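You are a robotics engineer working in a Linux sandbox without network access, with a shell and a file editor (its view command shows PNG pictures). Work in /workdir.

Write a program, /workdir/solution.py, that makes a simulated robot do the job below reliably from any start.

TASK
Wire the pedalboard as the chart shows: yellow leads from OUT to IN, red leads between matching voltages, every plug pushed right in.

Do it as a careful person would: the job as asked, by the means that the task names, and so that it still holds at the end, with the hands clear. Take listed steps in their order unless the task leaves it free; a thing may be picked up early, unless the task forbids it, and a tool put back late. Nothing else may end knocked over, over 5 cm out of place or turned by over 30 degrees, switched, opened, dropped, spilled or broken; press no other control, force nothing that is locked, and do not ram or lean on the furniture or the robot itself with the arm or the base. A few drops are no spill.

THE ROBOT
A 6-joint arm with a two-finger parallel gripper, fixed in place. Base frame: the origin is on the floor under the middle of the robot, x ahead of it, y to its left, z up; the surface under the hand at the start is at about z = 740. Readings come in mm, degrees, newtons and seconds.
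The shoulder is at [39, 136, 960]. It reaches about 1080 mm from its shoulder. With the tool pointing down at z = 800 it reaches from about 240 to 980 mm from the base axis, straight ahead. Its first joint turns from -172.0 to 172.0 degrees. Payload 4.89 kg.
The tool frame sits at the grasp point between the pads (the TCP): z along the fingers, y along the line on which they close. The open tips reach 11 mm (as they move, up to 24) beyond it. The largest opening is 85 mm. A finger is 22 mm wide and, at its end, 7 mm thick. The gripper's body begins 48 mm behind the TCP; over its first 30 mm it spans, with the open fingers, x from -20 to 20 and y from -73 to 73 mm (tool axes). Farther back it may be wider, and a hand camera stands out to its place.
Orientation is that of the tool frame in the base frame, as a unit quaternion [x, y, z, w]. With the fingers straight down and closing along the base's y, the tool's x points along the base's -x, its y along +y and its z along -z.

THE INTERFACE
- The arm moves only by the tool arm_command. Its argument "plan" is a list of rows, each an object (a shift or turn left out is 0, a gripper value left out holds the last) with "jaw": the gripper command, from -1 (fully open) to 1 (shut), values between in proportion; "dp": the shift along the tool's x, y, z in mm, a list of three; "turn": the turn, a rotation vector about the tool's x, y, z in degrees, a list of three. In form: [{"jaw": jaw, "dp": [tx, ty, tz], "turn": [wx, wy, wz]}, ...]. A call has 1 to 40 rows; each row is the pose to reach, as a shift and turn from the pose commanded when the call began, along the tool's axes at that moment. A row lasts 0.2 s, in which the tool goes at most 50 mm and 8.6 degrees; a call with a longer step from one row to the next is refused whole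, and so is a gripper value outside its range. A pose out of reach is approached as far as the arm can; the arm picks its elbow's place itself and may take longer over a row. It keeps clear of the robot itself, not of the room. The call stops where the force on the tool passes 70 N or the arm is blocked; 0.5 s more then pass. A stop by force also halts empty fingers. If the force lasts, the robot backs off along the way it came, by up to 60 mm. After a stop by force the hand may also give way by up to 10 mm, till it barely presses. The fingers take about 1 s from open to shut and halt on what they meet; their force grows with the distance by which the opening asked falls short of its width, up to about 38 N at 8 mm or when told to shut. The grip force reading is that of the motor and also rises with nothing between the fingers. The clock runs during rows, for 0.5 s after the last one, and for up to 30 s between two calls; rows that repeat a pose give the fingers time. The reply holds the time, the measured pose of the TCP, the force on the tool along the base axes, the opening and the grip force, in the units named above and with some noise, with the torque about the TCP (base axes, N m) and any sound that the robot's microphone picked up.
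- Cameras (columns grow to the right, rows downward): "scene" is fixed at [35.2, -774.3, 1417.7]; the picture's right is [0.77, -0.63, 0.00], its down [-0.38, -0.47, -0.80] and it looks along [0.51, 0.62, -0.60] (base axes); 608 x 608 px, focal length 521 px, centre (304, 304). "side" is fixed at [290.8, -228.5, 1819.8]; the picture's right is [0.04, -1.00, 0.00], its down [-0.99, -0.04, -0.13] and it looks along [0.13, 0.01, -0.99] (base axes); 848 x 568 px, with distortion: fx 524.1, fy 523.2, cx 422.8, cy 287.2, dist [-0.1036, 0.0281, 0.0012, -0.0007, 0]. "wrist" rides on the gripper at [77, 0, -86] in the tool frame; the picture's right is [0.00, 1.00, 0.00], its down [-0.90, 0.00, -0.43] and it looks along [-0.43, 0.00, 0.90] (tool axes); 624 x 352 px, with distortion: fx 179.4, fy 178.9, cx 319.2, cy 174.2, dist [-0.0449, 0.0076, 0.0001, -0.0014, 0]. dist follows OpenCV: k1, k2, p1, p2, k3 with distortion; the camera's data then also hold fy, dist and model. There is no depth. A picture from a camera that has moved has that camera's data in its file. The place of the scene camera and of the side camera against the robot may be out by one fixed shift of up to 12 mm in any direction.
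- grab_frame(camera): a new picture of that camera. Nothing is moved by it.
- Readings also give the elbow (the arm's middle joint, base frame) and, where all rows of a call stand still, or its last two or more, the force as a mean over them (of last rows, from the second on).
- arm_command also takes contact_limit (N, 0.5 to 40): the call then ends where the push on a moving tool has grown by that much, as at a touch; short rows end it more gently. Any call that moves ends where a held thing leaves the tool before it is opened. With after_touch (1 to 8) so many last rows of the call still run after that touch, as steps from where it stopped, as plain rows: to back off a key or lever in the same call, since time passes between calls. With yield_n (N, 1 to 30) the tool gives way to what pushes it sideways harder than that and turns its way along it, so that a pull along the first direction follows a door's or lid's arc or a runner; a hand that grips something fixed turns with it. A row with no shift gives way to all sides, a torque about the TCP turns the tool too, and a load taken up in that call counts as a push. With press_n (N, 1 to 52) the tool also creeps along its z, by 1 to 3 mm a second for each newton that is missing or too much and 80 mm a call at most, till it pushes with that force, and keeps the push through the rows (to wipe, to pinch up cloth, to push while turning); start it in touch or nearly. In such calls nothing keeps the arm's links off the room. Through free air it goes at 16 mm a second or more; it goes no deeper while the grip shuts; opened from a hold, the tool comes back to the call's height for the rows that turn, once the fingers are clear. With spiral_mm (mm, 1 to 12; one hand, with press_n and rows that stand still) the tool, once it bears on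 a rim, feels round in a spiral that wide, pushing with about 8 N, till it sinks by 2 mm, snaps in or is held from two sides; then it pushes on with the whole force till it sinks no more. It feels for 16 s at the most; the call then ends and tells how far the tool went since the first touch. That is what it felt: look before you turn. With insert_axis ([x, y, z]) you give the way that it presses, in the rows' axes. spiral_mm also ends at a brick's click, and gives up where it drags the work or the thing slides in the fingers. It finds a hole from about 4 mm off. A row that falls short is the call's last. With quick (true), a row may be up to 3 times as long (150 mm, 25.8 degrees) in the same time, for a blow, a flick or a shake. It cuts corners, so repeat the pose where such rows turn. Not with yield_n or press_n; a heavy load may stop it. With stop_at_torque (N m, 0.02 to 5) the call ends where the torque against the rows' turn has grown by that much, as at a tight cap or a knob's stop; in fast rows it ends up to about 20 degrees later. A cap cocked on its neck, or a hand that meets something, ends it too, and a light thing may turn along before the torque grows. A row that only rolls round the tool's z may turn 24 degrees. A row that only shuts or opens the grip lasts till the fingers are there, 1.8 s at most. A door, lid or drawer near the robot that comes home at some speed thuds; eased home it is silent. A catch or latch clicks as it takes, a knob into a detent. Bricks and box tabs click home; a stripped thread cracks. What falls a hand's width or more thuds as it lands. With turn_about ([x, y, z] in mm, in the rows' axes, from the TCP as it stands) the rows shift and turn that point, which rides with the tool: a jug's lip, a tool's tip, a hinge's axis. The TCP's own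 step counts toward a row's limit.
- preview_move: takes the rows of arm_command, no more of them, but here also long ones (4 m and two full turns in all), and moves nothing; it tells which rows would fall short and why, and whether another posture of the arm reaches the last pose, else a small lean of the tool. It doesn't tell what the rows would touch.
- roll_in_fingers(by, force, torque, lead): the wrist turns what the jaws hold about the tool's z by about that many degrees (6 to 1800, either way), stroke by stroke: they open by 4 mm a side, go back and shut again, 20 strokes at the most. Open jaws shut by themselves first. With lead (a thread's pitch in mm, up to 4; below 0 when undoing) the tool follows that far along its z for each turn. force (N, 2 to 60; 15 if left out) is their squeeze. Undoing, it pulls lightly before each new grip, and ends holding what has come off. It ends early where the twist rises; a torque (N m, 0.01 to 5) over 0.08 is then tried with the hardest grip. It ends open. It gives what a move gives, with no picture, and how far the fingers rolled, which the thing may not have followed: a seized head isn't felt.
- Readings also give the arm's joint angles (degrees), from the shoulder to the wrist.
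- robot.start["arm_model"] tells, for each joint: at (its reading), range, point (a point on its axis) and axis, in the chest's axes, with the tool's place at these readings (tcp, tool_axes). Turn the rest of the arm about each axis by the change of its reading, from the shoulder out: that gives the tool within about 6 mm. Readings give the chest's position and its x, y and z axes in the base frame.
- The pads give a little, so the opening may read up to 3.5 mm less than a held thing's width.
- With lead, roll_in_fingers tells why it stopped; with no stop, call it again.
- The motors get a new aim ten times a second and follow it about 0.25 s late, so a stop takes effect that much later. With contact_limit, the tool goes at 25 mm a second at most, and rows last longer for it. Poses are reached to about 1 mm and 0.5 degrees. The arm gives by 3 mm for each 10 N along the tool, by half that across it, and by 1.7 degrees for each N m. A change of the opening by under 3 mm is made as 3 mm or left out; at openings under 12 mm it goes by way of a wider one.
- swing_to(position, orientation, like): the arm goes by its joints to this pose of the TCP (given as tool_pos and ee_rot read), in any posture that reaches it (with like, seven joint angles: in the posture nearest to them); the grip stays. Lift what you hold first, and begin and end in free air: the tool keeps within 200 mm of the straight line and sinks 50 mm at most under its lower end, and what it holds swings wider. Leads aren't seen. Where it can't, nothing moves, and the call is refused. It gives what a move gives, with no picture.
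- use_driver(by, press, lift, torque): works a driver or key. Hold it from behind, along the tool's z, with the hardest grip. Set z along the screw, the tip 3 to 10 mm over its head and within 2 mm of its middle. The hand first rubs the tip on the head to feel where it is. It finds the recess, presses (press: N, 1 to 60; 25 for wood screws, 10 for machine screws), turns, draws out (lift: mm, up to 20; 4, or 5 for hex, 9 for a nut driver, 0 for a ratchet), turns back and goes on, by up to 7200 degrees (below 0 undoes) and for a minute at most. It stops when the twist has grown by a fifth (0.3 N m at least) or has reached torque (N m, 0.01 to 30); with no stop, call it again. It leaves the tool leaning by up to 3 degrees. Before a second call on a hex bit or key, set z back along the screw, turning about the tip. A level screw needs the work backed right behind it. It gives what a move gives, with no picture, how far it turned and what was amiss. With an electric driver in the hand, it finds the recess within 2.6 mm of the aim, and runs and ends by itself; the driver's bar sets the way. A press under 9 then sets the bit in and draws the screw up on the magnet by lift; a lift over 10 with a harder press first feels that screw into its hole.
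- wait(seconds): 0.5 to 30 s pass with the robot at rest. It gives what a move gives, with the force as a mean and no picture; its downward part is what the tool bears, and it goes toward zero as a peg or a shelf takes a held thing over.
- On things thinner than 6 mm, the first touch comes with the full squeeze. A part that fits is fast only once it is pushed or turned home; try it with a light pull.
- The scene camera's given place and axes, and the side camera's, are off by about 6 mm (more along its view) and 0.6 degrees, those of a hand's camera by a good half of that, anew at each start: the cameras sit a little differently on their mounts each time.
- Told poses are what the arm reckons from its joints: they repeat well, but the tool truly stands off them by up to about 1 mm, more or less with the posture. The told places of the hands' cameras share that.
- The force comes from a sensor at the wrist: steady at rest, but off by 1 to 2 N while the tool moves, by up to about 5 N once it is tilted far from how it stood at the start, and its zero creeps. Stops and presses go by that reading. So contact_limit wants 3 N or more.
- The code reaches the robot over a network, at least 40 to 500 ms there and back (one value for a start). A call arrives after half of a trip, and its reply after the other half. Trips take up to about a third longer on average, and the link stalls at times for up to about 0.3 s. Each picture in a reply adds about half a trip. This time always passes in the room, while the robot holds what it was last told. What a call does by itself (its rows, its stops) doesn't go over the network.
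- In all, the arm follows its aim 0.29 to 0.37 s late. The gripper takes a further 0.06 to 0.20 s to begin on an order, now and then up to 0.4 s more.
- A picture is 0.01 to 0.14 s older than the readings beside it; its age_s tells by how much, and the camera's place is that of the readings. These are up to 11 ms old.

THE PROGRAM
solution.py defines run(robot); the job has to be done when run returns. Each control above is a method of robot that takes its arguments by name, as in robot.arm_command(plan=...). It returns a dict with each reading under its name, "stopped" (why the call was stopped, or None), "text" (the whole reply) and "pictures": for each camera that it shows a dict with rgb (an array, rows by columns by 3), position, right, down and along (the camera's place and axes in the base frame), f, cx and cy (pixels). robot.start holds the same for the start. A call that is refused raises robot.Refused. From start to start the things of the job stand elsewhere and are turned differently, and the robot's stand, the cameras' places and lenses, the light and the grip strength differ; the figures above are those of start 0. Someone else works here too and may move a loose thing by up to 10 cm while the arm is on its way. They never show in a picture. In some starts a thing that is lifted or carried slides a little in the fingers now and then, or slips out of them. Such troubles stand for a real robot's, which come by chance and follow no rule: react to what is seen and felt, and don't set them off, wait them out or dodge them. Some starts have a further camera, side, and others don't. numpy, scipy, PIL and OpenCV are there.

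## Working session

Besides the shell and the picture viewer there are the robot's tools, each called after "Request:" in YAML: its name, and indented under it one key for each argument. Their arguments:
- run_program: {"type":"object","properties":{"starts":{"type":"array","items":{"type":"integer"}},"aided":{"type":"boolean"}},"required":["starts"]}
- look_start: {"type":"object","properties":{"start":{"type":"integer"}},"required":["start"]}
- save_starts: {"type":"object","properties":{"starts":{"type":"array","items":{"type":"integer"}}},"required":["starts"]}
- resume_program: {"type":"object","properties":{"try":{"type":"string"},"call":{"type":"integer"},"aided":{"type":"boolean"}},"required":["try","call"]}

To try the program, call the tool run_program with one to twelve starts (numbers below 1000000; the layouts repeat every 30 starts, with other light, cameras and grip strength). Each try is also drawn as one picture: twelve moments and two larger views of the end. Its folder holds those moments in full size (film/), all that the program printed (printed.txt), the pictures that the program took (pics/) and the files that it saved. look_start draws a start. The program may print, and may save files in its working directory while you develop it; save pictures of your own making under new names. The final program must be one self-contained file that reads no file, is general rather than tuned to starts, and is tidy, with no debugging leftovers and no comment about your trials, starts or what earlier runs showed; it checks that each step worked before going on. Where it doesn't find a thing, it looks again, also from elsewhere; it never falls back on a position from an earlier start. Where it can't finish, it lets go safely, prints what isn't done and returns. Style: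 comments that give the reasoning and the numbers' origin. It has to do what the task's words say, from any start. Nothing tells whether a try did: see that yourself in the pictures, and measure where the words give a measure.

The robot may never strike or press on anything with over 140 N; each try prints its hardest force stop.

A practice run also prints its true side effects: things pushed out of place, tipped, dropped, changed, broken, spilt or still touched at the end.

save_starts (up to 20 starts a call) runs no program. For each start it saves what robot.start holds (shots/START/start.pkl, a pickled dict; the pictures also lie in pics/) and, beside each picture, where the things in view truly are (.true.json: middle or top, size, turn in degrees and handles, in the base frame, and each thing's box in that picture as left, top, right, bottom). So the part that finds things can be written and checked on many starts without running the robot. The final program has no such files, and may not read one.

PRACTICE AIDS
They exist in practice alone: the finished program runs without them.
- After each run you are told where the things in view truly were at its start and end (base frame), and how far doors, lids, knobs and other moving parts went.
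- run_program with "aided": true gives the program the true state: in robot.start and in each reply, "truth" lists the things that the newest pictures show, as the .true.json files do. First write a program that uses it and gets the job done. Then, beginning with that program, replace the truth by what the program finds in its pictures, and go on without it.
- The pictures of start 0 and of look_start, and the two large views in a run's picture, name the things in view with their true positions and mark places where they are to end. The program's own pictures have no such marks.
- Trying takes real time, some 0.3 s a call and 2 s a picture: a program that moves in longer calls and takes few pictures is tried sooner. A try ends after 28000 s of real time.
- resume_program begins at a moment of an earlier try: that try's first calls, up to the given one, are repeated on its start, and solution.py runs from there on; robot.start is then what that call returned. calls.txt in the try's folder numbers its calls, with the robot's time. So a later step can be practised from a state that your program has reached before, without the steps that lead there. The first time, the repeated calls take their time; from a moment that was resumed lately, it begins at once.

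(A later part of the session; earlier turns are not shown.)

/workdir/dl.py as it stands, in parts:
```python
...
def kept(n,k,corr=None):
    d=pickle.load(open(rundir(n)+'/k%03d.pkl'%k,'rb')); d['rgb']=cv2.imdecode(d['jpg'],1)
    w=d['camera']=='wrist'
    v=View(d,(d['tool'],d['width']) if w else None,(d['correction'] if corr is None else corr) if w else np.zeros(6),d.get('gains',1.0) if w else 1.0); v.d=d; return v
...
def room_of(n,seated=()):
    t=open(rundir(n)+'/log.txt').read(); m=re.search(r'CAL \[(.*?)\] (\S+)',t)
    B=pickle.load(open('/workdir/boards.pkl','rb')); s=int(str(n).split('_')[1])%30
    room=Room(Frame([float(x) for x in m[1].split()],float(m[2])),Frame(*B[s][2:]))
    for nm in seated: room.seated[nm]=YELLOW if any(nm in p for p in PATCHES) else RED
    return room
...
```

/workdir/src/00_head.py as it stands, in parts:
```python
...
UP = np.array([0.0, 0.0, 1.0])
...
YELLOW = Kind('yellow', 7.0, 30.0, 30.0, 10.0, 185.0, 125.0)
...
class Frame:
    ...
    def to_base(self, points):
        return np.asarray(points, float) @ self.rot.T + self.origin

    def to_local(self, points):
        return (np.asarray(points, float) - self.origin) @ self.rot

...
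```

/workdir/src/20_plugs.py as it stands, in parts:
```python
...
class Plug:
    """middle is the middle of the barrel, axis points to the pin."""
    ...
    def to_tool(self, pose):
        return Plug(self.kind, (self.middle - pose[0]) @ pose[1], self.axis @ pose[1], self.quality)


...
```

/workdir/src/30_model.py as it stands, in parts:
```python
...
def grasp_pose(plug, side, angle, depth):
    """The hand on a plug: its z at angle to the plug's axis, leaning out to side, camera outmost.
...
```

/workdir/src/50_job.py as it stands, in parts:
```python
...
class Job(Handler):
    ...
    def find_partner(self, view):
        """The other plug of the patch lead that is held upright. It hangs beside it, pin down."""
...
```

```bash
cd /workdir && grep -v "^   t\|^   k\|RESYNC" runs/056_start1385/log.txt | cut -c1-250 | awk 'f||/LAY/{f=1;print}' | sed -n 121,175p; grep CAL runs/056_start1385/log.txt; sed -n 240,256p src/50_job.py; cat dl.py; grep -n "SCAN red -211 284" -B2 runs/056_start1385/log.txt; for r in runs/0[45]*_start*; do s=${r##*start}; if [ $((s%30)) = 5 ] && [ -f $r/log.txt ]; then echo $r; grep -A16 -m1 "^LAY" <(grep -v "^   t\|^   k\|RESYNC" $r/log.txt) | grep "LAY\|SCAN\|GRASP"; fi; done
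```

```text
PROBE 0 0 2.2 [-0.  -0.5 -3.9] [ 0.7 -0.5  7.2]
PUSH 2.3 [-1.8 -1.2 14.6] False
PUSH 5.3 [ 1.1  1.6 12.4] True
PUSH 6.2 [ 1.6  1.5 19.1] True
STANDING FUZZ DC 0 0.125 -0.8 0.72 
STANDING TREMOLO OUT 0 -3.875 -0.2 0.46 
STANDING ECHO IN 0 -3.125 0.0 0.51 
STANDING DRIVE OUT 0 -2.375 -2.2 0.47 
STANDING TREMOLO DC 0 -1.375 1.2 0.27 
STANDING ECHO DC 0 -2.375 0.8 0.53 
INSPECT TREMOLO OUT 3.875 1
INSPECT ECHO IN 3.125 0
INSPECT DRIVE OUT 2.375 0
STANDING TREMOLO OUT 0 -3.375 -0.5 0.42 
STANDING ECHO IN 0 -2.375 -0.5 0.52 
STANDING DRIVE OUT 0 -3.125 -0.2 0.5 
STANDING TREMOLO IN 0 -3.625 0.4 0.2 
STANDING TREMOLO DC 0 -1.625 -0.7 0.28 
STANDING ECHO DC 0 -1.375 0.2 0.5 
INSPECT TREMOLO IN 3.625 1
STANDING TREMOLO IN 0 -1.875 -2.1 0.42 
STANDING FUZZ OUT 0 -2.875 1.2 0.38 
STANDING TREMOLO DC 0 -1.125 0.1 0.59 
STANDING FUZZ DC 0 -1.125 -1.3 -0.41 
INSPECT FUZZ OUT 2.875 1
STANDING DRIVE OUT 0 0.375 1.2 0.87 
STANDING FUZZ OUT 0 -1.125 -2.3 0.64 
STANDING DRIVE IN 0 -0.625 1.4 0.75 
STANDING FUZZ DC 0 -0.375 -0.4 0.45 
INSPECT DRIVE IN 0.625 1
STANDING DRIVE OUT 0 -0.375 -0.0 0.42 
STANDING TREMOLO IN 0 -1.125 2.1 0.29 
STANDING 18V 0 -0.125 0.8 0.58 
STANDING 15V 0 0.375 -0.0 0.65 
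STANDING 12V 0 0.375 -0.1 0.63 
STANDING 9V 0 -0.375 2.0 0.0 
INSPECT 18V 0.125 2
INSPECT 15V -0.375 0
INSPECT TREMOLO DC 1.125 0
INSPECT ECHO DC 1.375 0
INSPECT 12V -0.375 0
INSPECT 9V 0.375 0
INSPECT FUZZ DC 0.375 0
SCAN red -245 274 ['(-236 282 -59.5 az22 el0 q1.04)']
BOARD red -90 0 []
BOARD red -180 30 []
BOARD red 0 30 []
SCAN red -300 0 []
SCAN red -90 190 []
SCAN red -90 -170 []
SETBACK ('18V', 'DRIVE DC') the free end of the lead in 18V was not found
BOARD AT [ 0.3 -0.   0. ] -0.0 2 [ 3.7 -6.6  0. ]
SCAN red -245 274 ['(-236 282 -59.5 az21 el0 q1.02)']
BOARD red -90 0 []
BOARD red -180 30 []
CAL [663.3  -8.3 805.8] -7.8 [ 1.3 -1.9 -0.2 -0.5  0.1 -0.1] 52 0.13
            found = {}
            with suppress(Setback):
                found = self.scan(kind, *place)

            def doubt(plug):
                # Leads that haven't been used lie where they lay.
                old = any(not apart(plug, other) and plug.axis @ other.axis > 0.9 for other in self.loose)
                return (min(np.linalg.norm(plug.middle - guess.middle), 100) + 20 * (1 - plug.axis @ guess.axis)
                        + 150 * old + 70 * any(paired(plug, other) for other in found)
                        + 150 * max(0.8 - plug.quality, 0))

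            near = [plug for plug in found if np.linalg.norm(plug.tail - anchor) < kind.cord and doubt(plug) < 150]
            if near:
                plug = self.free_ends[first] = min(near, key=doubt)
                self.loose = [other for other in found if other is not plug] or self.loose
                return plug, found[plug]
        raise Setback(f'the free end of the lead in {first} was not found')
import glob,pickle,sys
exec(''.join(open(f).read() for f in sorted(glob.glob('/workdir/src/[0-9]*.py'))))
def log(*a): print(*a)
def rundir(n):
    n=str(n).split('_'); return glob.glob('/workdir/runs/%03d_start%s'%(int(n[0]),n[1] if len(n)>1 else '*'))[0]
def kept(n,k,corr=None):
    d=pickle.load(open(rundir(n)+'/k%03d.pkl'%k,'rb')); d['rgb']=cv2.imdecode(d['jpg'],1)
    w=d['camera']=='wrist'
    v=View(d,(d['tool'],d['width']) if w else None,(d['correction'] if corr is None else corr) if w else np.zeros(6),d.get('gains',1.0) if w else 1.0); v.d=d; return v
def save(ims,cols,name='a',sc=1):
    ims=[cv2.resize(np.clip(i,0,255).astype(np.uint8),None,fx=sc,fy=sc,interpolation=cv2.INTER_CUBIC if sc>=1 else cv2.INTER_AREA) for i in ims]
    while len(ims)%cols: ims.append(ims[0]*0)
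    out=np.vstack([np.hstack(ims[i:i+cols]) for i in range(0,len(ims),cols)])
    cv2.imwrite(f'/workdir/v/{name}.jpg',out[...,::-1] if out.ndim==3 else out,[1,90]); print(out.shape)
def show(room,p):
    m=room.board.to_local(p.middle); a=p.axis@room.board.rot
    return '(%.0f %.0f %.1f az%.0f el%.0f q%.2f)'%(*m,np.degrees(np.arctan2(-a[0],a[1]))%360,np.degrees(np.arcsin(a[2])),p.quality)
import re
def room_of(n,seated=()):
    t=open(rundir(n)+'/log.txt').read(); m=re.search(r'CAL \[(.*?)\] (\S+)',t)
    B=pickle.load(open('/workdir/boards.pkl','rb')); s=int(str(n).split('_')[1])%30
    room=Room(Frame([float(x) for x in m[1].split()],float(m[2])),Frame(*B[s][2:]))
    for nm in seated: room.seated[nm]=YELLOW if any(nm in p for p in PATCHES) else RED
    return room
def upto(nm):
    a=[x for p in PATCHES+FEEDS for x in p]; return a[:a.index(nm)]
def plug_at(room,kind,u,v,z,az,el=0):
    return Plug(kind,room.board.to_base([u,v,z]),heading(room.board.facing+az)*np.cos(np.radians(el))+np.sin(np.radians(el))*UP)
def why(room,start,goal,opening=24.,load=None):
    for nm,p in (('start',start),('goal',goal)):
        po=Posture(*p); print(' ',nm,room.board.to_local(p[0]).round(),p[0].round(),hand_angles(*p).round(),'span %.0f roll %.0f pan %.0f'%(po.span,po.roll,po.pan),np.round(room.clearance(*p,opening),0))
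    r=plan_route(room,start,goal,opening,load); print('  route',r and len(r))
def job_at(room,pose,opening=24.):
    class A: pass
    j=Job.__new__(Job); j.room=room; j.arm=A(); j.arm.opening=opening; j.arm.pose=pose; j.arm.resync=lambda:None; j.arm.look=lambda:None; j.held=None; j.loose=[]; j.scans=[]
    j.move=lambda *a,**k:None
    j.slow=0
    def follow(p,r,**o):
        j.slow+=len(p)*bool(o); j.arm.pose=(p[-1],r[-1]); return True
    j.arm.follow=follow; j.arm.width=13.; j.put=None
    return j
true_miss=lambda *a:''
391-   t448 (3.3/0.2) 14r  p [917.8, 194.7, 884.0] F [-0.1, -0.6, 0.8] w 19.5 e1.0/0.18 
392-   k065 wrist
393:SCAN red -211 284 ['(-245 274 -59.5 az10 el0 q1.02)']
runs/042_start1265
LAY (-212 284 -59.5 az30 el0 q1.00)
SCAN red -212 284 ['(-229 298 -59.5 az25 el0 q1.03)']
GRASP 12.2 [18. 32.  0.] 58.0 True 
runs/043_start1265
runs/044_start1265
LAY (-32 284 -59.5 az30 el0 q1.00)
SCAN red -32 284 ['(-65 288 -59.5 az29 el0 q1.04)']
GRASP 6.6 [22. 32.  0.] 58.0 True 
runs/045_start1295
LAY (-211 284 -59.5 az30 el0 q1.00)
SCAN red -211 284 ['(-229 299 -59.5 az26 el0 q1.01)']
GRASP 12.2 [18. 32.  0.] 58.0 True 
runs/046_start1295
runs/047_start1295
LAY (-39 279 -59.5 az33 el0 q1.00)
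SCAN red -39 279 ['(-56 249 -59.5 az29 el0 q0.98)']
GRASP -0.9 [19. 32.  0.] 58.0 True 
runs/048_start1295
LAY (-31 284 -59.5 az30 el0 q1.00)
SCAN red -31 284 ['(-54 265 -59.5 az26 el0 q0.98)']
GRASP 1.3 [18. 32.  0.] 58.0 True 
runs/049_start1325
LAY (-211 285 -59.5 az30 el0 q1.00)
SCAN red -211 285 ['(-228 299 -59.5 az24 el0 q1.00)']
GRASP 10.5 [18. 32.  0.] 58.0 True 
runs/056_start1385
LAY (-211 284 -59.5 az30 el0 q1.00)
SCAN red -211 284 ['(-245 274 -59.5 az10 el0 q1.02)']
SCAN red -245 274 ['(-244 274 -59.5 az10 el0 q1.02)']
```

```bash
cd /workdir && grep -v "^   t\|RESYNC" runs/056_start1387/log.txt | cut -c1-200 | tr '\n' ' ' | sed 's/   k\([0-9]*\) wrist /\n[\1] /g' | head -150
```

```text
[001] 
[002] 
[003] 
[004] CAL [ 615.5 -164.3  805.1] 0.9 [ 1.5 -2.7 -1.3 -0.3  0.1  0.2] 50 0.06 
[005] SCAN yellow 340 -40 ['(327 -82 -58.5 az19 el0 q1.03)', '(305 -101 -58.5 az69 el0 q1.00)', '(304 145 -58.5 az93 el0 q0.96)', '(307 103 -58.5 az94 el0 q0.95)', '(299 5 -58.5 az76 el0 q0.95)', '(305 44 - 
[006] FIT 2 (299 5 -58.2 az78 el3 q0.98) 
[007] FIT 3 (300 6 -58.8 az77 el2 q0.94) GRASP 11.6 [77. 54.  0.] 36.0 True  
[008] HOLD -0.125  
[009] HOLD 0.125  
[010] HOLD -0.625  
[011] TIP [0.  3.2 2.7 2.8] 
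[012] HOLD 0.875  STANDING ECHO IN 0 -29.875 0.6 0.9  MISS [ 1.9 -2.1  0. ] 
[013] HOLD 0.375  
[014] HOLD 0.125  
[015] HOLD 0.125  
[016] TIP [0.  3.2 2.7 2.8 3.2 3.2 2.7] 
[017] HOLD 0.125  STANDING ECHO IN 0 -21.375 -0.1 1.03  PROBE 0 0 4.3 [-0.   0.  -6.4] [0.4 0.2 0.4] PUSH 5.3 [-0.6  0.   3.4] False PUSH 10.6 [0.1 0.1 5.6] False PUSH 13.5 [-0.9  1.  10.5] False PUSH 17.5 [-0.5  0.6 10.3] False PUSH 20.8 [-0.8  1.2 10.7] False PUSH 23.0 [-1.   1.8 14.6] True PUSH 23.1 [ 0.4  1.4 18.8] True 
[018] STANDING TREMOLO OUT 0 -1.125 -1.9 0.79  
[019] STANDING ECHO IN 0 -21.125 -0.7 0.99  GRASP 21.6 [181. -36.   0.] 36.0 True  PUSH 3.9 [-0.2 -0.8  6.4] False PUSH 8.0 [ 0.8 -0.2  8.1] False PUSH 9.5 [-0.1  0.5 14.4] False PUSH 10.8 [-0.7  0.7 18.6] False 
[020] HOLD -0.625  
[021] STANDING ECHO IN 0 -10.375 -0.2 0.87  PRESS 7.6 0.0 PUSH 0.0 [-1.1  0.5  8.5] False PUSH 0.1 [-0.2  0.3 16.8] False PUSH 4.3 [ 0.1 -0.  16.7] False PUSH 8.0 [-0.4  0.2 17.2] False PUSH 10.2 [-1.4  0.3 20.7] True FELT 2.4 
[022] STANDING ECHO IN 0 -1.125 0.3 0.9  
[023] SCAN yellow 311 16 ['(328 -82 -58.5 az18 el0 q1.04)', '(305 -101 -58.5 az71 el0 q1.00)', '(302 104 -58.5 az99 el0 q0.57)'] 
[024] SCAN yellow 340 -40 ['(327 -82 -58.5 az18 el0 q1.03)', '(305 -100 -58.5 az70 el0 q0.98)', '(304 145 -58.5 az94 el0 q0.84)', '(306 103 -58.5 az89 el0 q0.83)'] 
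[025] FIT 2 (305 -100 -57.1 az68 el4 q0.90) 
[026] FIT 3 (305 -100 -57.3 az67 el5 q0.94) GRASP -1.1 [66. 42.  0.] 48.0 True  
[027] HOLD 1.125  SETBACK ('TREMOLO IN', 'DRIVE OUT') the lead's other plug is not in sight 
[028] PUT (380 -1 -57.8 az30 el-0 q1.00) 
[029] 
[030] BOARD AT [-0.4 -0.9  0. ] -0.1 24 [ 3.1 -7.1  0. ] 
[031] SCAN yellow 380 -1 ['(427 1 -58.5 az330 el0 q0.97)', '(307 102 -58.5 az95 el0 q0.97)', '(381 -1 -58.5 az31 el0 q0.95)'] 
[032] SCAN yellow 329 41 ['(304 145 -58.5 az94 el0 q0.99)', '(308 103 -58.5 az94 el0 q0.98)', '(382 -1 -58.5 az30 el0 q0.87)', '(427 0 -58.5 az329 el0 q0.84)'] 
[033] FIT 2 (427 1 -58.9 az330 el0 q1.01) 
[034] FIT 3 (427 0 -59.1 az330 el1 q1.01) GRASP 9.8 [-30.  42.  -0.] 48.0 True  
[035] HOLD -0.375  
[036] HOLD -0.375  
[037] HOLD -0.125  
[038] HOLD 0.125  
[039] HOLD 0.375  
[040] TIP [ 0.  -3.8 -2.6 -2.  -0.8  1. ] 
[041] HOLD -0.375  STANDING TREMOLO IN 0 -30.625 -1.1 0.93  MISS [ 1.5 -4.5  0. ] 
[042] HOLD -0.375  
[043] TIP [ 0.  -3.8 -2.6 -2.  -0.8  1.   1.6] 
[044] HOLD 0.625  STANDING TREMOLO IN 0 -30.375 0.6 0.88  MISS [ 0.9 -0.1  0. ] 
[045] HOLD 0.125  
[046] HOLD 0.125  
[047] TIP [ 0.  -3.8 -2.6 -2.  -0.8  1.   1.6  1.6  2.8] 
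[048] HOLD 0.125  STANDING TREMOLO IN 0 -30.625 0.2 0.88  MISS [ 3.4 -5.9  0. ] 
[049] HOLD -0.125  
[050] HOLD 0.375  
[051] TIP [ 0.  -3.8 -2.6 -2.  -0.8  1.   1.6  1.6  2.8  1.   1.6] 
[052] HOLD -0.375  STANDING TREMOLO IN 0 -30.625 0.6 0.89  MISS [1.2 0.2 0. ] 
[053] HOLD -0.375  
[054] HOLD 0.125  
[055] TIP [ 0.  -3.8 -2.6 -2.  -0.8  1.   1.6  1.6  2.8  1.   1.6 -0.8 -0.2] 
[056] HOLD 0.125  STANDING TREMOLO IN 0 -30.625 -0.8 0.88  MISS [-1.4  1.1  0. ] 
[057] HOLD -0.375  
[058] HOLD 0.625  
[059] HOLD -0.125  
[060] HOLD -0.125  
[061] TIP [ 0.  -3.8 -2.6 -2.  -0.8  1.   1.6  1.6  2.8  1.   1.6 -0.8 -0.2 -1.4  -0.2 -2.  -1.4] 
[062] HOLD -0.125  STANDING TREMOLO IN 0 -30.625 0.3 0.87  MISS [ 1.6 -2.2  0. ] 
[063] HOLD 0.125  
[064] HOLD -0.125  
[065] TIP [ 0.  -3.8 -2.6 -2.  -0.8  1.   1.6  1.6  2.8  1.   1.6 -0.8 -0.2 -1.4  -0.2 -2.  -1.4 -0.8 -1.4] 
[066] HOLD 0.375  STANDING TREMOLO IN 0 -30.375 0.4 0.89  MISS [ 0.8 -0.7  0. ] 
[067] HOLD -0.125  
[068] HOLD 0.125  
[069] HOLD -0.125  
[070] TIP [ 0.  -3.8 -2.6 -2.  -0.8  1.   1.6  1.6  2.8  1.   1.6 -0.8 -0.2 -1.4  -0.2 -2.  -1.4 -0.8 -1.4 -0.2 -1.4 -0.2] 
[071] HOLD 0.125  STANDING TREMOLO IN 0 -30.625 1.2 0.88  MISS [1.  0.1 0. ] SETBACK ('TREMOLO IN', 'DRIVE OUT') the hanging plug did not drop into TREMOLO IN 
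[072] PUT (319 -45 -57.5 az360 el-0 q1.00) 
[073] 
[074] BOARD AT [-0.6 -1.   0. ] 0.01 26 [ 4.6 -7.   0. ] 
[075] SCAN yellow 319 -45 ['(348 -37 -58.5 az19 el0 q0.94)', '(321 -47 -58.5 az356 el0 q0.93)', '(307 102 -58.5 az94 el0 q0.84)'] 
[076] SCAN yellow 328 50 ['(304 144 -58.5 az94 el0 q1.00)', '(308 103 -58.5 az94 el0 q0.98)', '(321 -48 -58.5 az356 el0 q0.94)'] 
[077] FIT 2 (347 -35 -59.0 az24 el4 q0.92) 
[078] FIT 3 (348 -35 -59.4 az20 el1 q0.98) GRASP 7.8 [20. 54.  0.] 36.0 True  
[079] HOLD -1.125  
[080] HOLD 0.125  
[081] HOLD -0.125  
[082] HOLD 0.125  
[083] HOLD 0.125  
[084] HOLD 0.375  
[085] TIP [0.  2.1 4.5 4.5 4.5 4.9 5.3] 
[086] HOLD -0.125  STANDING DRIVE OUT 0 0.875 -21.8 0.8  STANDING DRIVE OUT -6 1.875 -18.4 0.8  MISS [ 4.1 -0.1  0. ] 
[087] HOLD -0.375  
[088] HOLD -0.125  
[089] HOLD -0.125  
[090] HOLD 0.125  
[091] TIP [0.  2.1 4.5 4.5 4.5 4.9 5.3 4.9 4.9 4.9 5.3] 
[092] HOLD 0.875  STANDING DRIVE OUT 0 1.125 -20.4 0.79  STANDING DRIVE OUT -6 1.875 -16.8 0.78  MISS [-1.4  2.7  0. ] 
[093] HOLD 0.125  
[094] HOLD 0.125  
[095] HOLD -0.625  
[096] HOLD 0.375  
[097] HOLD 0.125  
[098] TIP [0.  2.1 4.5 4.5 4.5 4.9 5.3 4.9 4.9 4.9 5.3 4.9 4.9 5.3 4.9 4.5] 
[099] HOLD 0.625  STANDING DRIVE OUT 0 0.625 -21.4 0.8  STANDING DRIVE OUT -6 1.625 -18.1 0.8  STANDING DRIVE OUT -12 2.375 -14.7 0.79  MISS [ 0.1 -3.4  0. ] 
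[100] HOLD -0.125  
[101] HOLD -0.125  
[102] HOLD 0.375  
[103] HOLD 0.125  
[104] HOLD -0.375  
[105] TIP [0.  2.1 4.5 4.5 4.5 4.9 5.3 4.9 4.9 4.9 5.3 4.9 4.9 5.3 4.9 4.5 4.5 4.5  4.5 4.5 4.9] 
[106] HOLD 0.375  STANDING DRIVE OUT -6 1.375 -18.7 0.79  STANDING DRIVE OUT -12 2.125 -15.2 0.8  MISS [-2.5 -2.8  0. ] 
[107] HOLD 0.125  
[108] HOLD -0.125  
[109] HOLD -0.125  
[110] HOLD 0.125  
[111] TIP [0.  2.1 4.5 4.5 4.5 4.9 5.3 4.9 4.9 4.9 5.3 4.9 4.9 5.3 4.9 4.5 4.5 4.5  4.5 4.5 4.9 4.5 4.5 4.9 4.5] 
[112] HOLD 0.875  STANDING DRIVE OUT -6 1.375 -18.7 0.8  STANDING DRIVE OUT -12 2.125 -15.0 0.8  MISS [-2.6  1.8  0. ] 
[113] HOLD -0.125  
[114] HOLD 0.125  
[115] TIP [0.  2.1 4.5 4.5 4.5 4.9 5.3 4.9 4.9 4.9 5.3 4.9 4.9 5.3 4.9 4.5 4.5 4.5  4.5 4.5 4.9 4.5 4.5 4.9 4.5 4.9 4.9] 
[116] HOLD 0.375  STANDING DRIVE OUT 0 0.375 -22.3 0.79  STANDING DRIVE OUT -6 1.625 -19.1 0.8  MISS [0.3 0.9 0. ] 
[117] HOLD -0.125  
[118] HOLD 0.125  
[119] TIP [0.  2.1 4.5 4.5 4.5 4.9 5.3 4.9 4.9 4.9 5.3 4.9 4.9 5.3 4.9 4.5 4.5 4.5  4.5 4.5 4.9 4.5 4.5 4.9 4.5 4.9 4.9 4.9 4.9] 
[120] HOLD 0.625  STANDING DRIVE OUT 0 0.125 -22.2 0.79  STANDING DRIVE OUT -6 1.375 -19.1 0.8  STANDING DRIVE OUT -12 1.625 -15.4 0.8  MISS [-0.8  0.1  0. ] 
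[121] HOLD -0.125  
[122] TIP [0.  2.1 4.5 4.5 4.5 4.9 5.3 4.9 4.9 4.9 5.3 4.9 4.9 5.3 4.9 4.5 4.5 4.5  4.5 4.5 4.9 4.5 4.5 4.9 4.5 4.9 4.9 4.9 4.9 5.3] 
[123] HOLD 0.875  STANDING DRIVE OUT 0 0.375 -22.7 0.79  STANDING DRIVE OUT -6 1.625 -19.6 0.81  STANDING DRIVE OUT -12 -0.875 -15.5 0.72  MISS [-1.5  0.8  0. ] SETBACK ('TREMOLO IN', 'DRIVE OUT') the hanging plug did not drop into DRIVE OUT 
[124] PUT (440 -1 -57.2 az360 el-0 q1.00) 
[125] 
[126] BOARD AT [-0.6 -0.8  0. ] -0.06 26 [ 4.6 -7.2  0. ] 
[127] SCAN yellow 440 -1 ['(303 144 -58.5 az93 el0 q1.01)', '(306 102 -58.5 az95 el0 q0.99)', '(413 2 -58.5 az325 el0 q0.97)', '(440 -3 -58.5 az4 el0 q0.91)'] 
[128] FIT 2 (413 2 -58.4 az325 el4 q0.89) 
[129] FIT 3 (413 2 -58.5 az325 el3 q0.93) GRASP 11.6 [-35.  54.  -0.] 36.0 True  
[130] HOLD -1.125  
[131] HOLD -0.125  
[132] HOLD 0.375  
[133] HOLD 0.125  
[134] HOLD -0.125  
[135] TIP [0.  2.1 2.1 2.1 2.1 2.1] 
[136] HOLD 0.125  STANDING TREMOLO IN 0 -1.375 26.5 0.94  MISS [ 1.1 -5.9  0. ] 
[137] HOLD -0.375  
[138] HOLD 0.125  
[139] HOLD 0.125  
[140] HOLD -0.125  
[141] TIP [0.  2.1 2.1 2.1 2.1 2.1 2.1 2.1 2.1 2.5] 
[142] HOLD 0.125  STANDING TREMOLO IN 0 -1.375 25.8 0.91  MISS [-0.2 -2.4  0. ] 
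[143] HOLD -0.125  
[144] HOLD 0.375  
[145] HOLD -0.125  
[146] HOLD 0.125  
[147] HOLD -0.125  
[148] TIP [0.  2.1 2.1 2.1 2.1 2.1 2.1 2.1 2.1 2.5 2.5 2.5 2.5 2.5 2.1] 
[149] HOLD 0.375  STANDING TREMOLO IN 0 -1.375 26.3 0.97  MISS [2.9 0.6 0. ] 
```

```bash
cd /workdir && cat ks.py; python3 ks.py 56_1387:26,27,31,35,39,40,41,43,44,84,85,86 3 1.0
```

```text
# ks.py RUN_START k,k,k cols scale [x0,y0,x1,y1] -> v/a.jpg
exec(open('/workdir/dl.py').read())
ims=[]
for part in sys.argv[1].split('+'):
    r,ks=part.split(':')
    for k in ks.split(','):
        im=kept(r,int(k)).rgb
        if len(sys.argv)>4:
            x0,y0,x1,y1=map(int,sys.argv[4].split(',')); im=im[y0:y1,x0:x1]
        im=np.ascontiguousarray(im); cv2.putText(im,r+':'+k,(2,12),0,0.4,(255,0,255),1); ims.append(im)
save(ims,int(sys.argv[2]),'a',float(sys.argv[3]))
(1408, 1872, 3)
```

View /workdir/v/a.jpg

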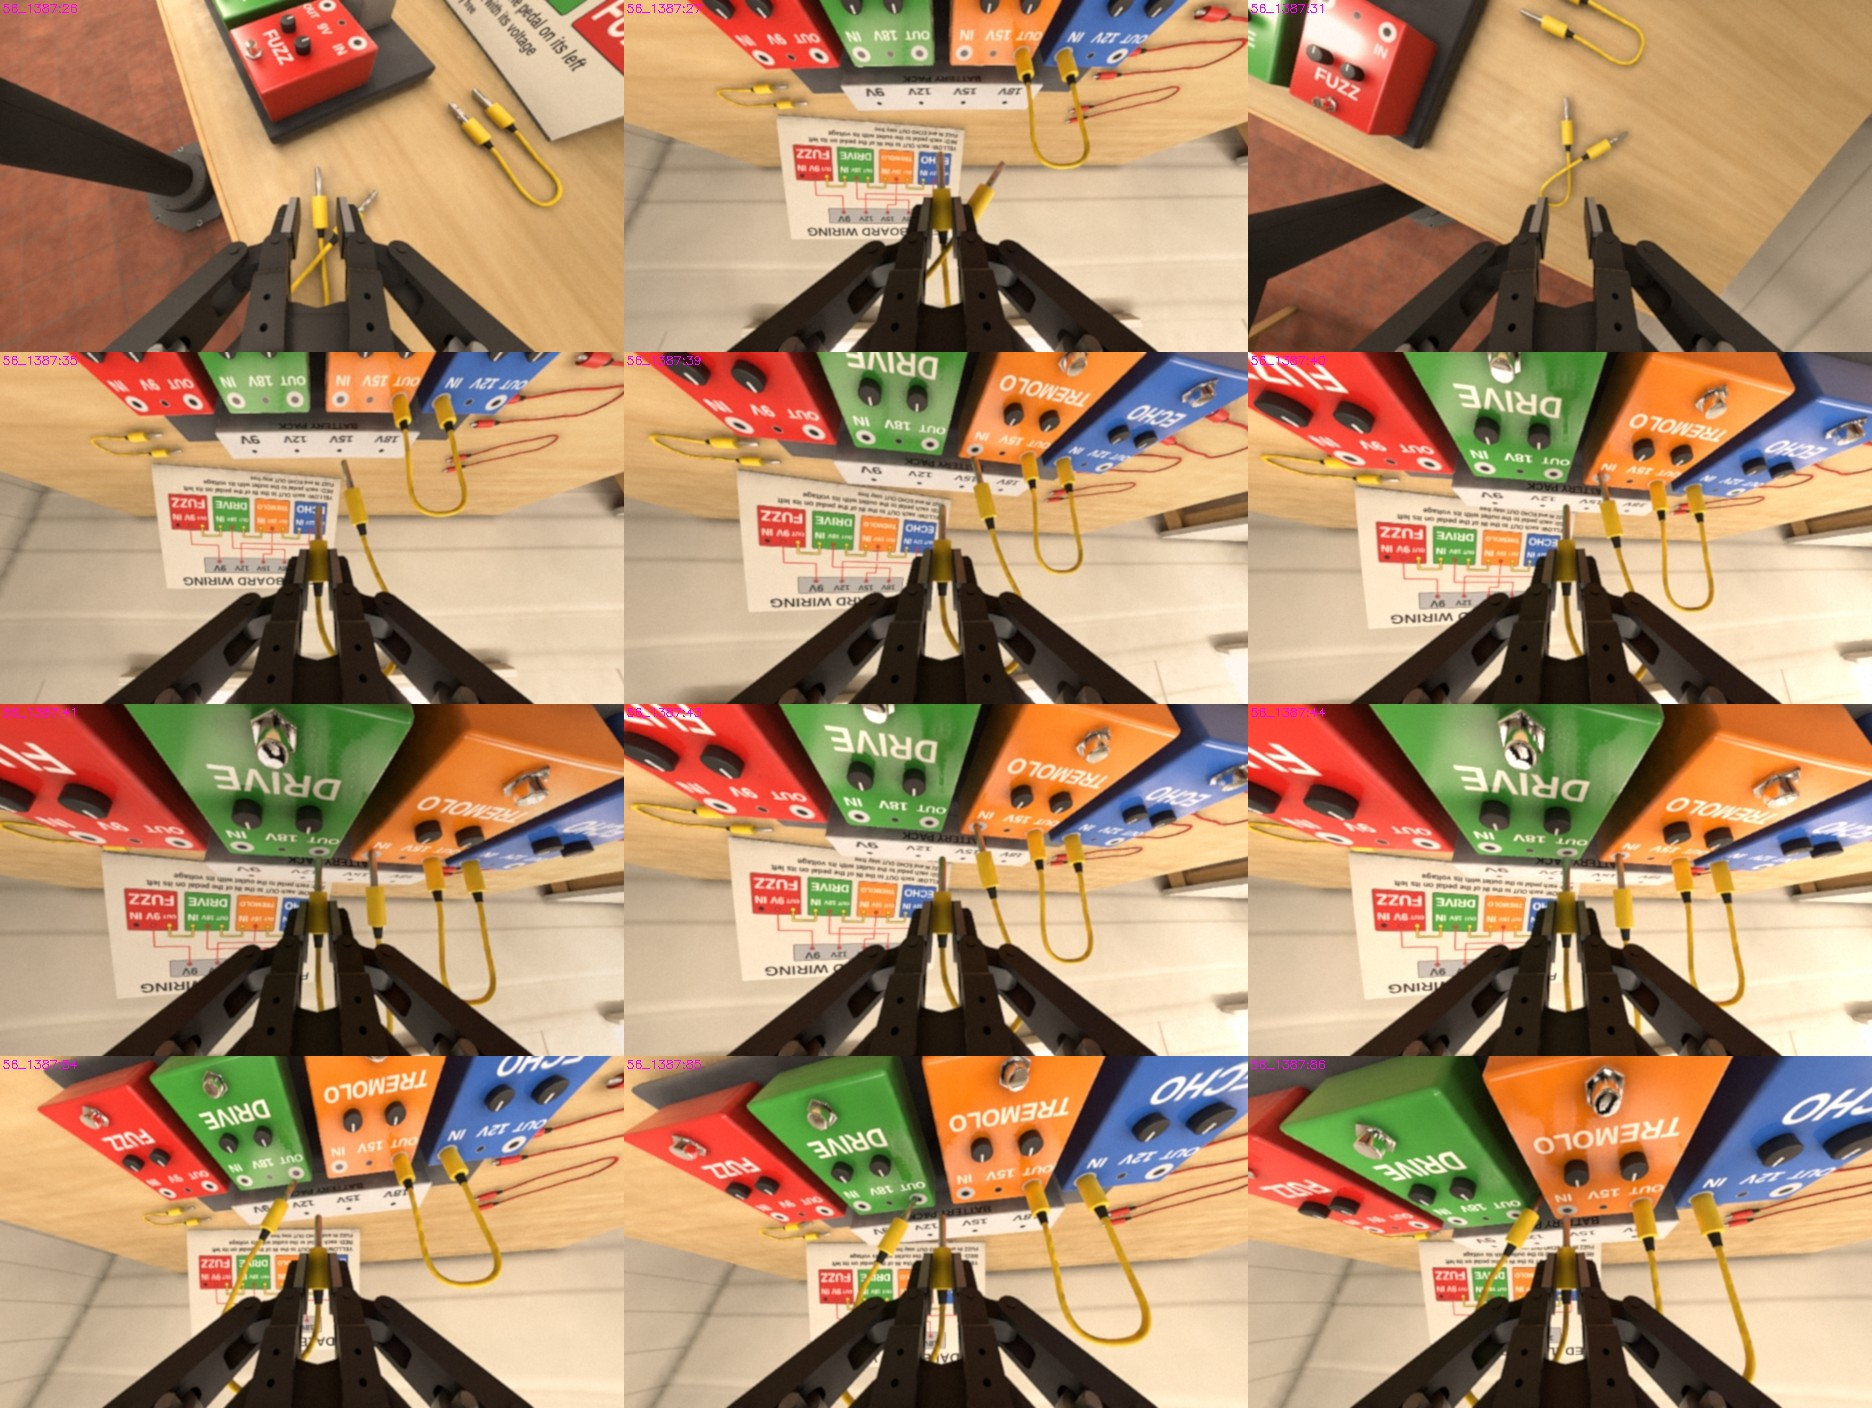

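```bash
cd /workdir && python3 ks.py 56_1387:42,43,44,50,51,52,64,65,66,69,70,71 3 4 290,90,440,220
```

```text
(2080, 1800, 3)
```

View /workdir/v/a.jpg

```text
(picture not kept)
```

```bash
cd /workdir && sed -n '/^def fit_hanging/,/^def [a-z_]*(.*/p' src/20_plugs.py; sed -n '/^def tip_shift/,$p' src/20_plugs.py
```

```text
def fit_hanging(view, plug):
    """A hanging plug from one view. Its size tells its distance, so its edges are measured finely:
    each from how the colour passes from inside to outside, which blur doesn't shift."""
    across = axes(plug.axis, view.position - plug.middle).T[:2]
    toward = unit((view.position - plug.middle) * (1, 1, 0))
    steps, values = np.linspace(-3, 3, 25), np.zeros(5)

    def posed(values):
        return Plug(plug.kind, plug.middle + values[:3], unit(plug.axis + values[3:] @ across / 20), plug.quality)

    for _ in range(4):
        pixels, normals = barrel_outline(view, posed(values))
        profile = sample(view.rgb, pixels[:, None] + steps[:, None] * normals[:, None])
        outside = profile[:, -4:].mean(1)
        contrast = profile[:, :4].mean(1) - outside
        inside = np.sum((profile.mean(1) - outside) * contrast, 1) / (np.sum(contrast ** 2, 1) + 1)
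        edges = pixels + normals * ((inside - 0.5) * 6.25 + 0.18)[:, None]      # 0.18: its dim border
        weights = np.minimum(np.linalg.norm(contrast, axis=1) / 100, 1) * view.shows(pixels)

        def misfit(values):     # it hardly leans toward the camera or away from it
            errors = np.sum((barrel_outline(view, posed(values))[0] - edges) * normals, 1)
            return np.append(weights * errors, 10 * posed(values).axis @ toward)

        values = least_squares(misfit, values, loss='soft_l1', f_scale=0.3).x
    return posed(values)


def blob_response(views, kind, points):
def tip_shift(view, plug):
    """How far a patch plug's tip is nearer the camera than was thought, by where its pin seems to end.

    The pin is a mirror, so it is told only by being unlike the strips on its two sides.
    """
    frame = axes(plug.axis, view.position - plug.tip)
    across, offsets = np.array([-5.5, -2, -1, 0, 1, 2, 5.5]), np.arange(-16, 14.1, 0.25)
    strips = sample(view.rgb, view.project(plug.tip + grid((0,), across, offsets).reshape(7, -1, 3) @ frame.T))
    behind = strips[0] + (across[1:-1, None, None] + 5.5) / 11 * (strips[-1] - strips[0])
    unlike = np.linalg.norm(strips[1:-1] - behind, axis=-1).mean(0)
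    end = max(range(20, len(offsets) - 16), key=lambda i: unlike[i - 20:i].mean() - unlike[i:i + 16].mean())
    out, _, along = (view.position - plug.tip) @ frame
    return offsets[end] * out / -along - 3.2        # 3.2: the pin's radius


def clutter(views, points):
    """For each point: how much of a lead, of either colour, the views show there (0 to 1)."""
    most = np.zeros(points.shape[:-1])
    for view in views:
        pixels = view.project(points)
        for kind in (YELLOW, RED):
            most = np.maximum(most, sample(colour_map(view, kind), pixels)[..., 0] * view.shows(pixels))
    return most


def bare(views, points):
    """For each point: 1 if the last view that shows it has bare table there, 0 if not, else 0.5."""
    result = np.full(points.shape[:-1], 0.5)
    for view in views:
        pixels = view.project(points)
        unlike = np.abs(tints(sample(view.rgb, pixels) * view.gains) - tints(RGB['wood']))[..., :2].max(-1)
        result = np.where(view.shows(pixels), ramp(unlike, 0.07, 0.04), result)
    return result


def box_points(low, high, step):
    ranges = [np.arange(a, b + 0.1, step) for a, b in zip(low, high)]
    return np.stack(np.meshgrid(*ranges, indexing='ij'), -1).reshape(-1, 3)


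run 056 (v15 dev; 1365 1366 1368 1371 1375 1378 1383 1385 1387 1392 1393 1394): 9/12; 1371 caught, 1385 18V free end, 1387 twisted yellow
```

```bash
cd /workdir && cat > t60.py <<'EOF'
exec(open('dl.py').read())
import sys
def partner_of(r,k,angle):
    v=kept(r,k); room=room_of(r); j=Job.__new__(Job); j.room=room
    class A: pass
    j.arm=A(); j.arm.measured=v.d['tool']
    p=Plug(YELLOW,np.array([600.,0,750]),np.array([1.,0,0])); j.held=p.to_tool(grasp_pose(p,UP,angle,6.3))
    q=j.find_partner(v)
    if q is None: print(r,k,None); return
    a=q.axis@room.board.rot; h=j.held.to_base(j.arm.measured)
    print(r,k,'tip',room.board.to_local(q.tip).round(1),'rel',((q.tip-h.tip)@room.board.rot).round(),'lean u %.0f v %.0f'%tuple(np.degrees(np.arcsin(a[:2]))),'q%.2f'%q.quality)
if __name__=='__main__':
    for k in (8,9,10,11,12,15,16,17): partner_of('56_1387',k,36)
    for k in (35,36,37,38,39,40,41,42,43,44,50,51,52,69,70,71): partner_of('56_1387',k,48)
    for k in (79,80,83,84,85,86,90,91,130,134,135,136): partner_of('56_1387',k,36)
EOF
python3 t60.py; grep -n "55[6-9]\.\|56[0-2]\." runs/056_start1371/calls.txt; ls runs/056_start1371 | grep -v pkl; python3 ks.py 56_1371:74,79,80,82,83 2 1.5
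```

```text
56_1387 8 tip [-136.    14.5   69.5] rel [-31.  15. -46.] lean u 9 v 2 q1.02
56_1387 9 tip [-125.     1.8   15.8] rel [-30.  11. -46.] lean u 10 v 4 q1.02
56_1387 10 tip [-127.6    0.    14.1] rel [-29.  11. -47.] lean u 11 v 4 q1.02
56_1387 11 tip [-128.3    2.9   -3.9] rel [-30.  14. -31.] lean u 10 v 5 q1.04
56_1387 12 tip [-126.8    0.4   -1.9] rel [-44.  -3.  -6.] lean u 1 v 0 q0.90
56_1387 15 tip [-130.3    2.    14.6] rel [-29.  10. -47.] lean u 10 v 4 q1.02
56_1387 16 tip [-128.2    2.1   -8.2] rel [-27.  11. -35.] lean u 8 v 3 q1.04
56_1387 17 tip [-127.7   -0.9   -8.9] rel [-45.  -4. -13.] lean u 1 v 1 q1.05
56_1387 35 tip [-24.8  12.6  68.4] rel [-25.  12. -49.] lean u 10 v 2 q1.02
56_1387 36 tip [-30.7   4.1  13.9] rel [-35.  11. -51.] lean u 6 v 4 q1.02
56_1387 37 tip [-21.   -1.7  13.8] rel [-33.  10. -52.] lean u 7 v 4 q1.03
56_1387 38 tip [-25.    2.   12.9] rel [-36.  11. -54.] lean u 6 v 5 q1.02
56_1387 39 tip [-22.9   0.8  13.3] rel [-36.  12. -56.] lean u 6 v 6 q1.01
56_1387 40 tip [-22.2  -2.2  -1.5] rel [-35.   9. -37.] lean u 8 v 4 q1.04
56_1387 41 tip [-22.1  -3.5  -0.7] rel [-45.  -4.  -6.] lean u -1 v -1 q0.98
56_1387 42 tip [-24.2   4.3  15.7] rel [-36.  12. -56.] lean u 6 v 5 q1.02
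56_1387 43 tip [-22.6   1.7  -1.2] rel [-35.   9. -38.] lean u 8 v 4 q1.03
56_1387 44 tip [-21.9  -0.9  -0.6] rel [-45.  -2.  -5.] lean u 1 v -3 q0.96
56_1387 50 tip [-26.3   6.6  13.8] rel [-36.  11. -61.] lean u 6 v 5 q1.01
56_1387 51 tip [-23.4   4.8  -3.2] rel [-33.   9. -44.] lean u 9 v 4 q1.03
56_1387 52 tip [-21.9  -0.   -0.6] rel [-46.  -1.  -6.] lean u 2 v -2 q0.96
56_1387 69 tip [-28.7   8.7  15. ] rel [-37.  12. -67.] lean u 4 v 10 q1.01
56_1387 70 tip [-23.5   4.7  -3.4] rel [-32.   8. -51.] lean u 10 v 4 q1.04
56_1387 71 tip [-23.3   2.6  -0.9] rel [-47.   2.  -6.] lean u 3 v -0 q0.96
56_1387 79 tip [26.2  3.  76.9] rel [ 26.   2. -39.] lean u -16 v 4 q0.99
56_1387 80 tip [25.4  9.6 11.1] rel [ 28.   7. -43.] lean u -15 v 9 q0.99
56_1387 83 tip [20.6  0.3 14.7] rel [ 24.   4. -47.] lean u -17 v 8 q0.97
56_1387 84 tip [24.3 -1.5 14.5] rel [ 25.   2. -48.] lean u -16 v 7 q0.97
56_1387 85 tip [27.6  1.8 -1.5] rel [ 29.   6. -29.] lean u -17 v 9 q0.99
56_1387 86 tip [ -4.9   1.7 -24.6] rel [ 16.  -3. -29.] lean u -22 v 11 q1.05
56_1387 90 tip [18.8  0.2 14.8] rel [ 24.   1. -48.] lean u -17 v 7 q0.98
56_1387 91 tip [22.2  5.  -1.8] rel [ 28.   6. -30.] lean u -17 v 10 q1.02
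56_1387 130 tip [-18.1  15.5  55.1] rel [-19.  15. -61.] lean u 21 v 6 q1.02
56_1387 134 tip [-23.4   0.3  14. ] rel [-27.  13. -64.] lean u 18 v 8 q0.95
56_1387 135 tip [-22.8  -2.9  -2.7] rel [-26.  10. -47.] lean u 18 v 10 q1.02
56_1387 136 tip [  2.3  10.6 -25.5] rel [-20.   7. -29.] lean u 23 v 11 q1.05
326:326 557.6 s arm_command
327:327 557.7 s grab_frame
328:328 560.7 s arm_command
329:329 562.3 s arm_command
calls.txt
film.png
log.txt
printed.txt
solution.py
(1584, 1872, 3)
```

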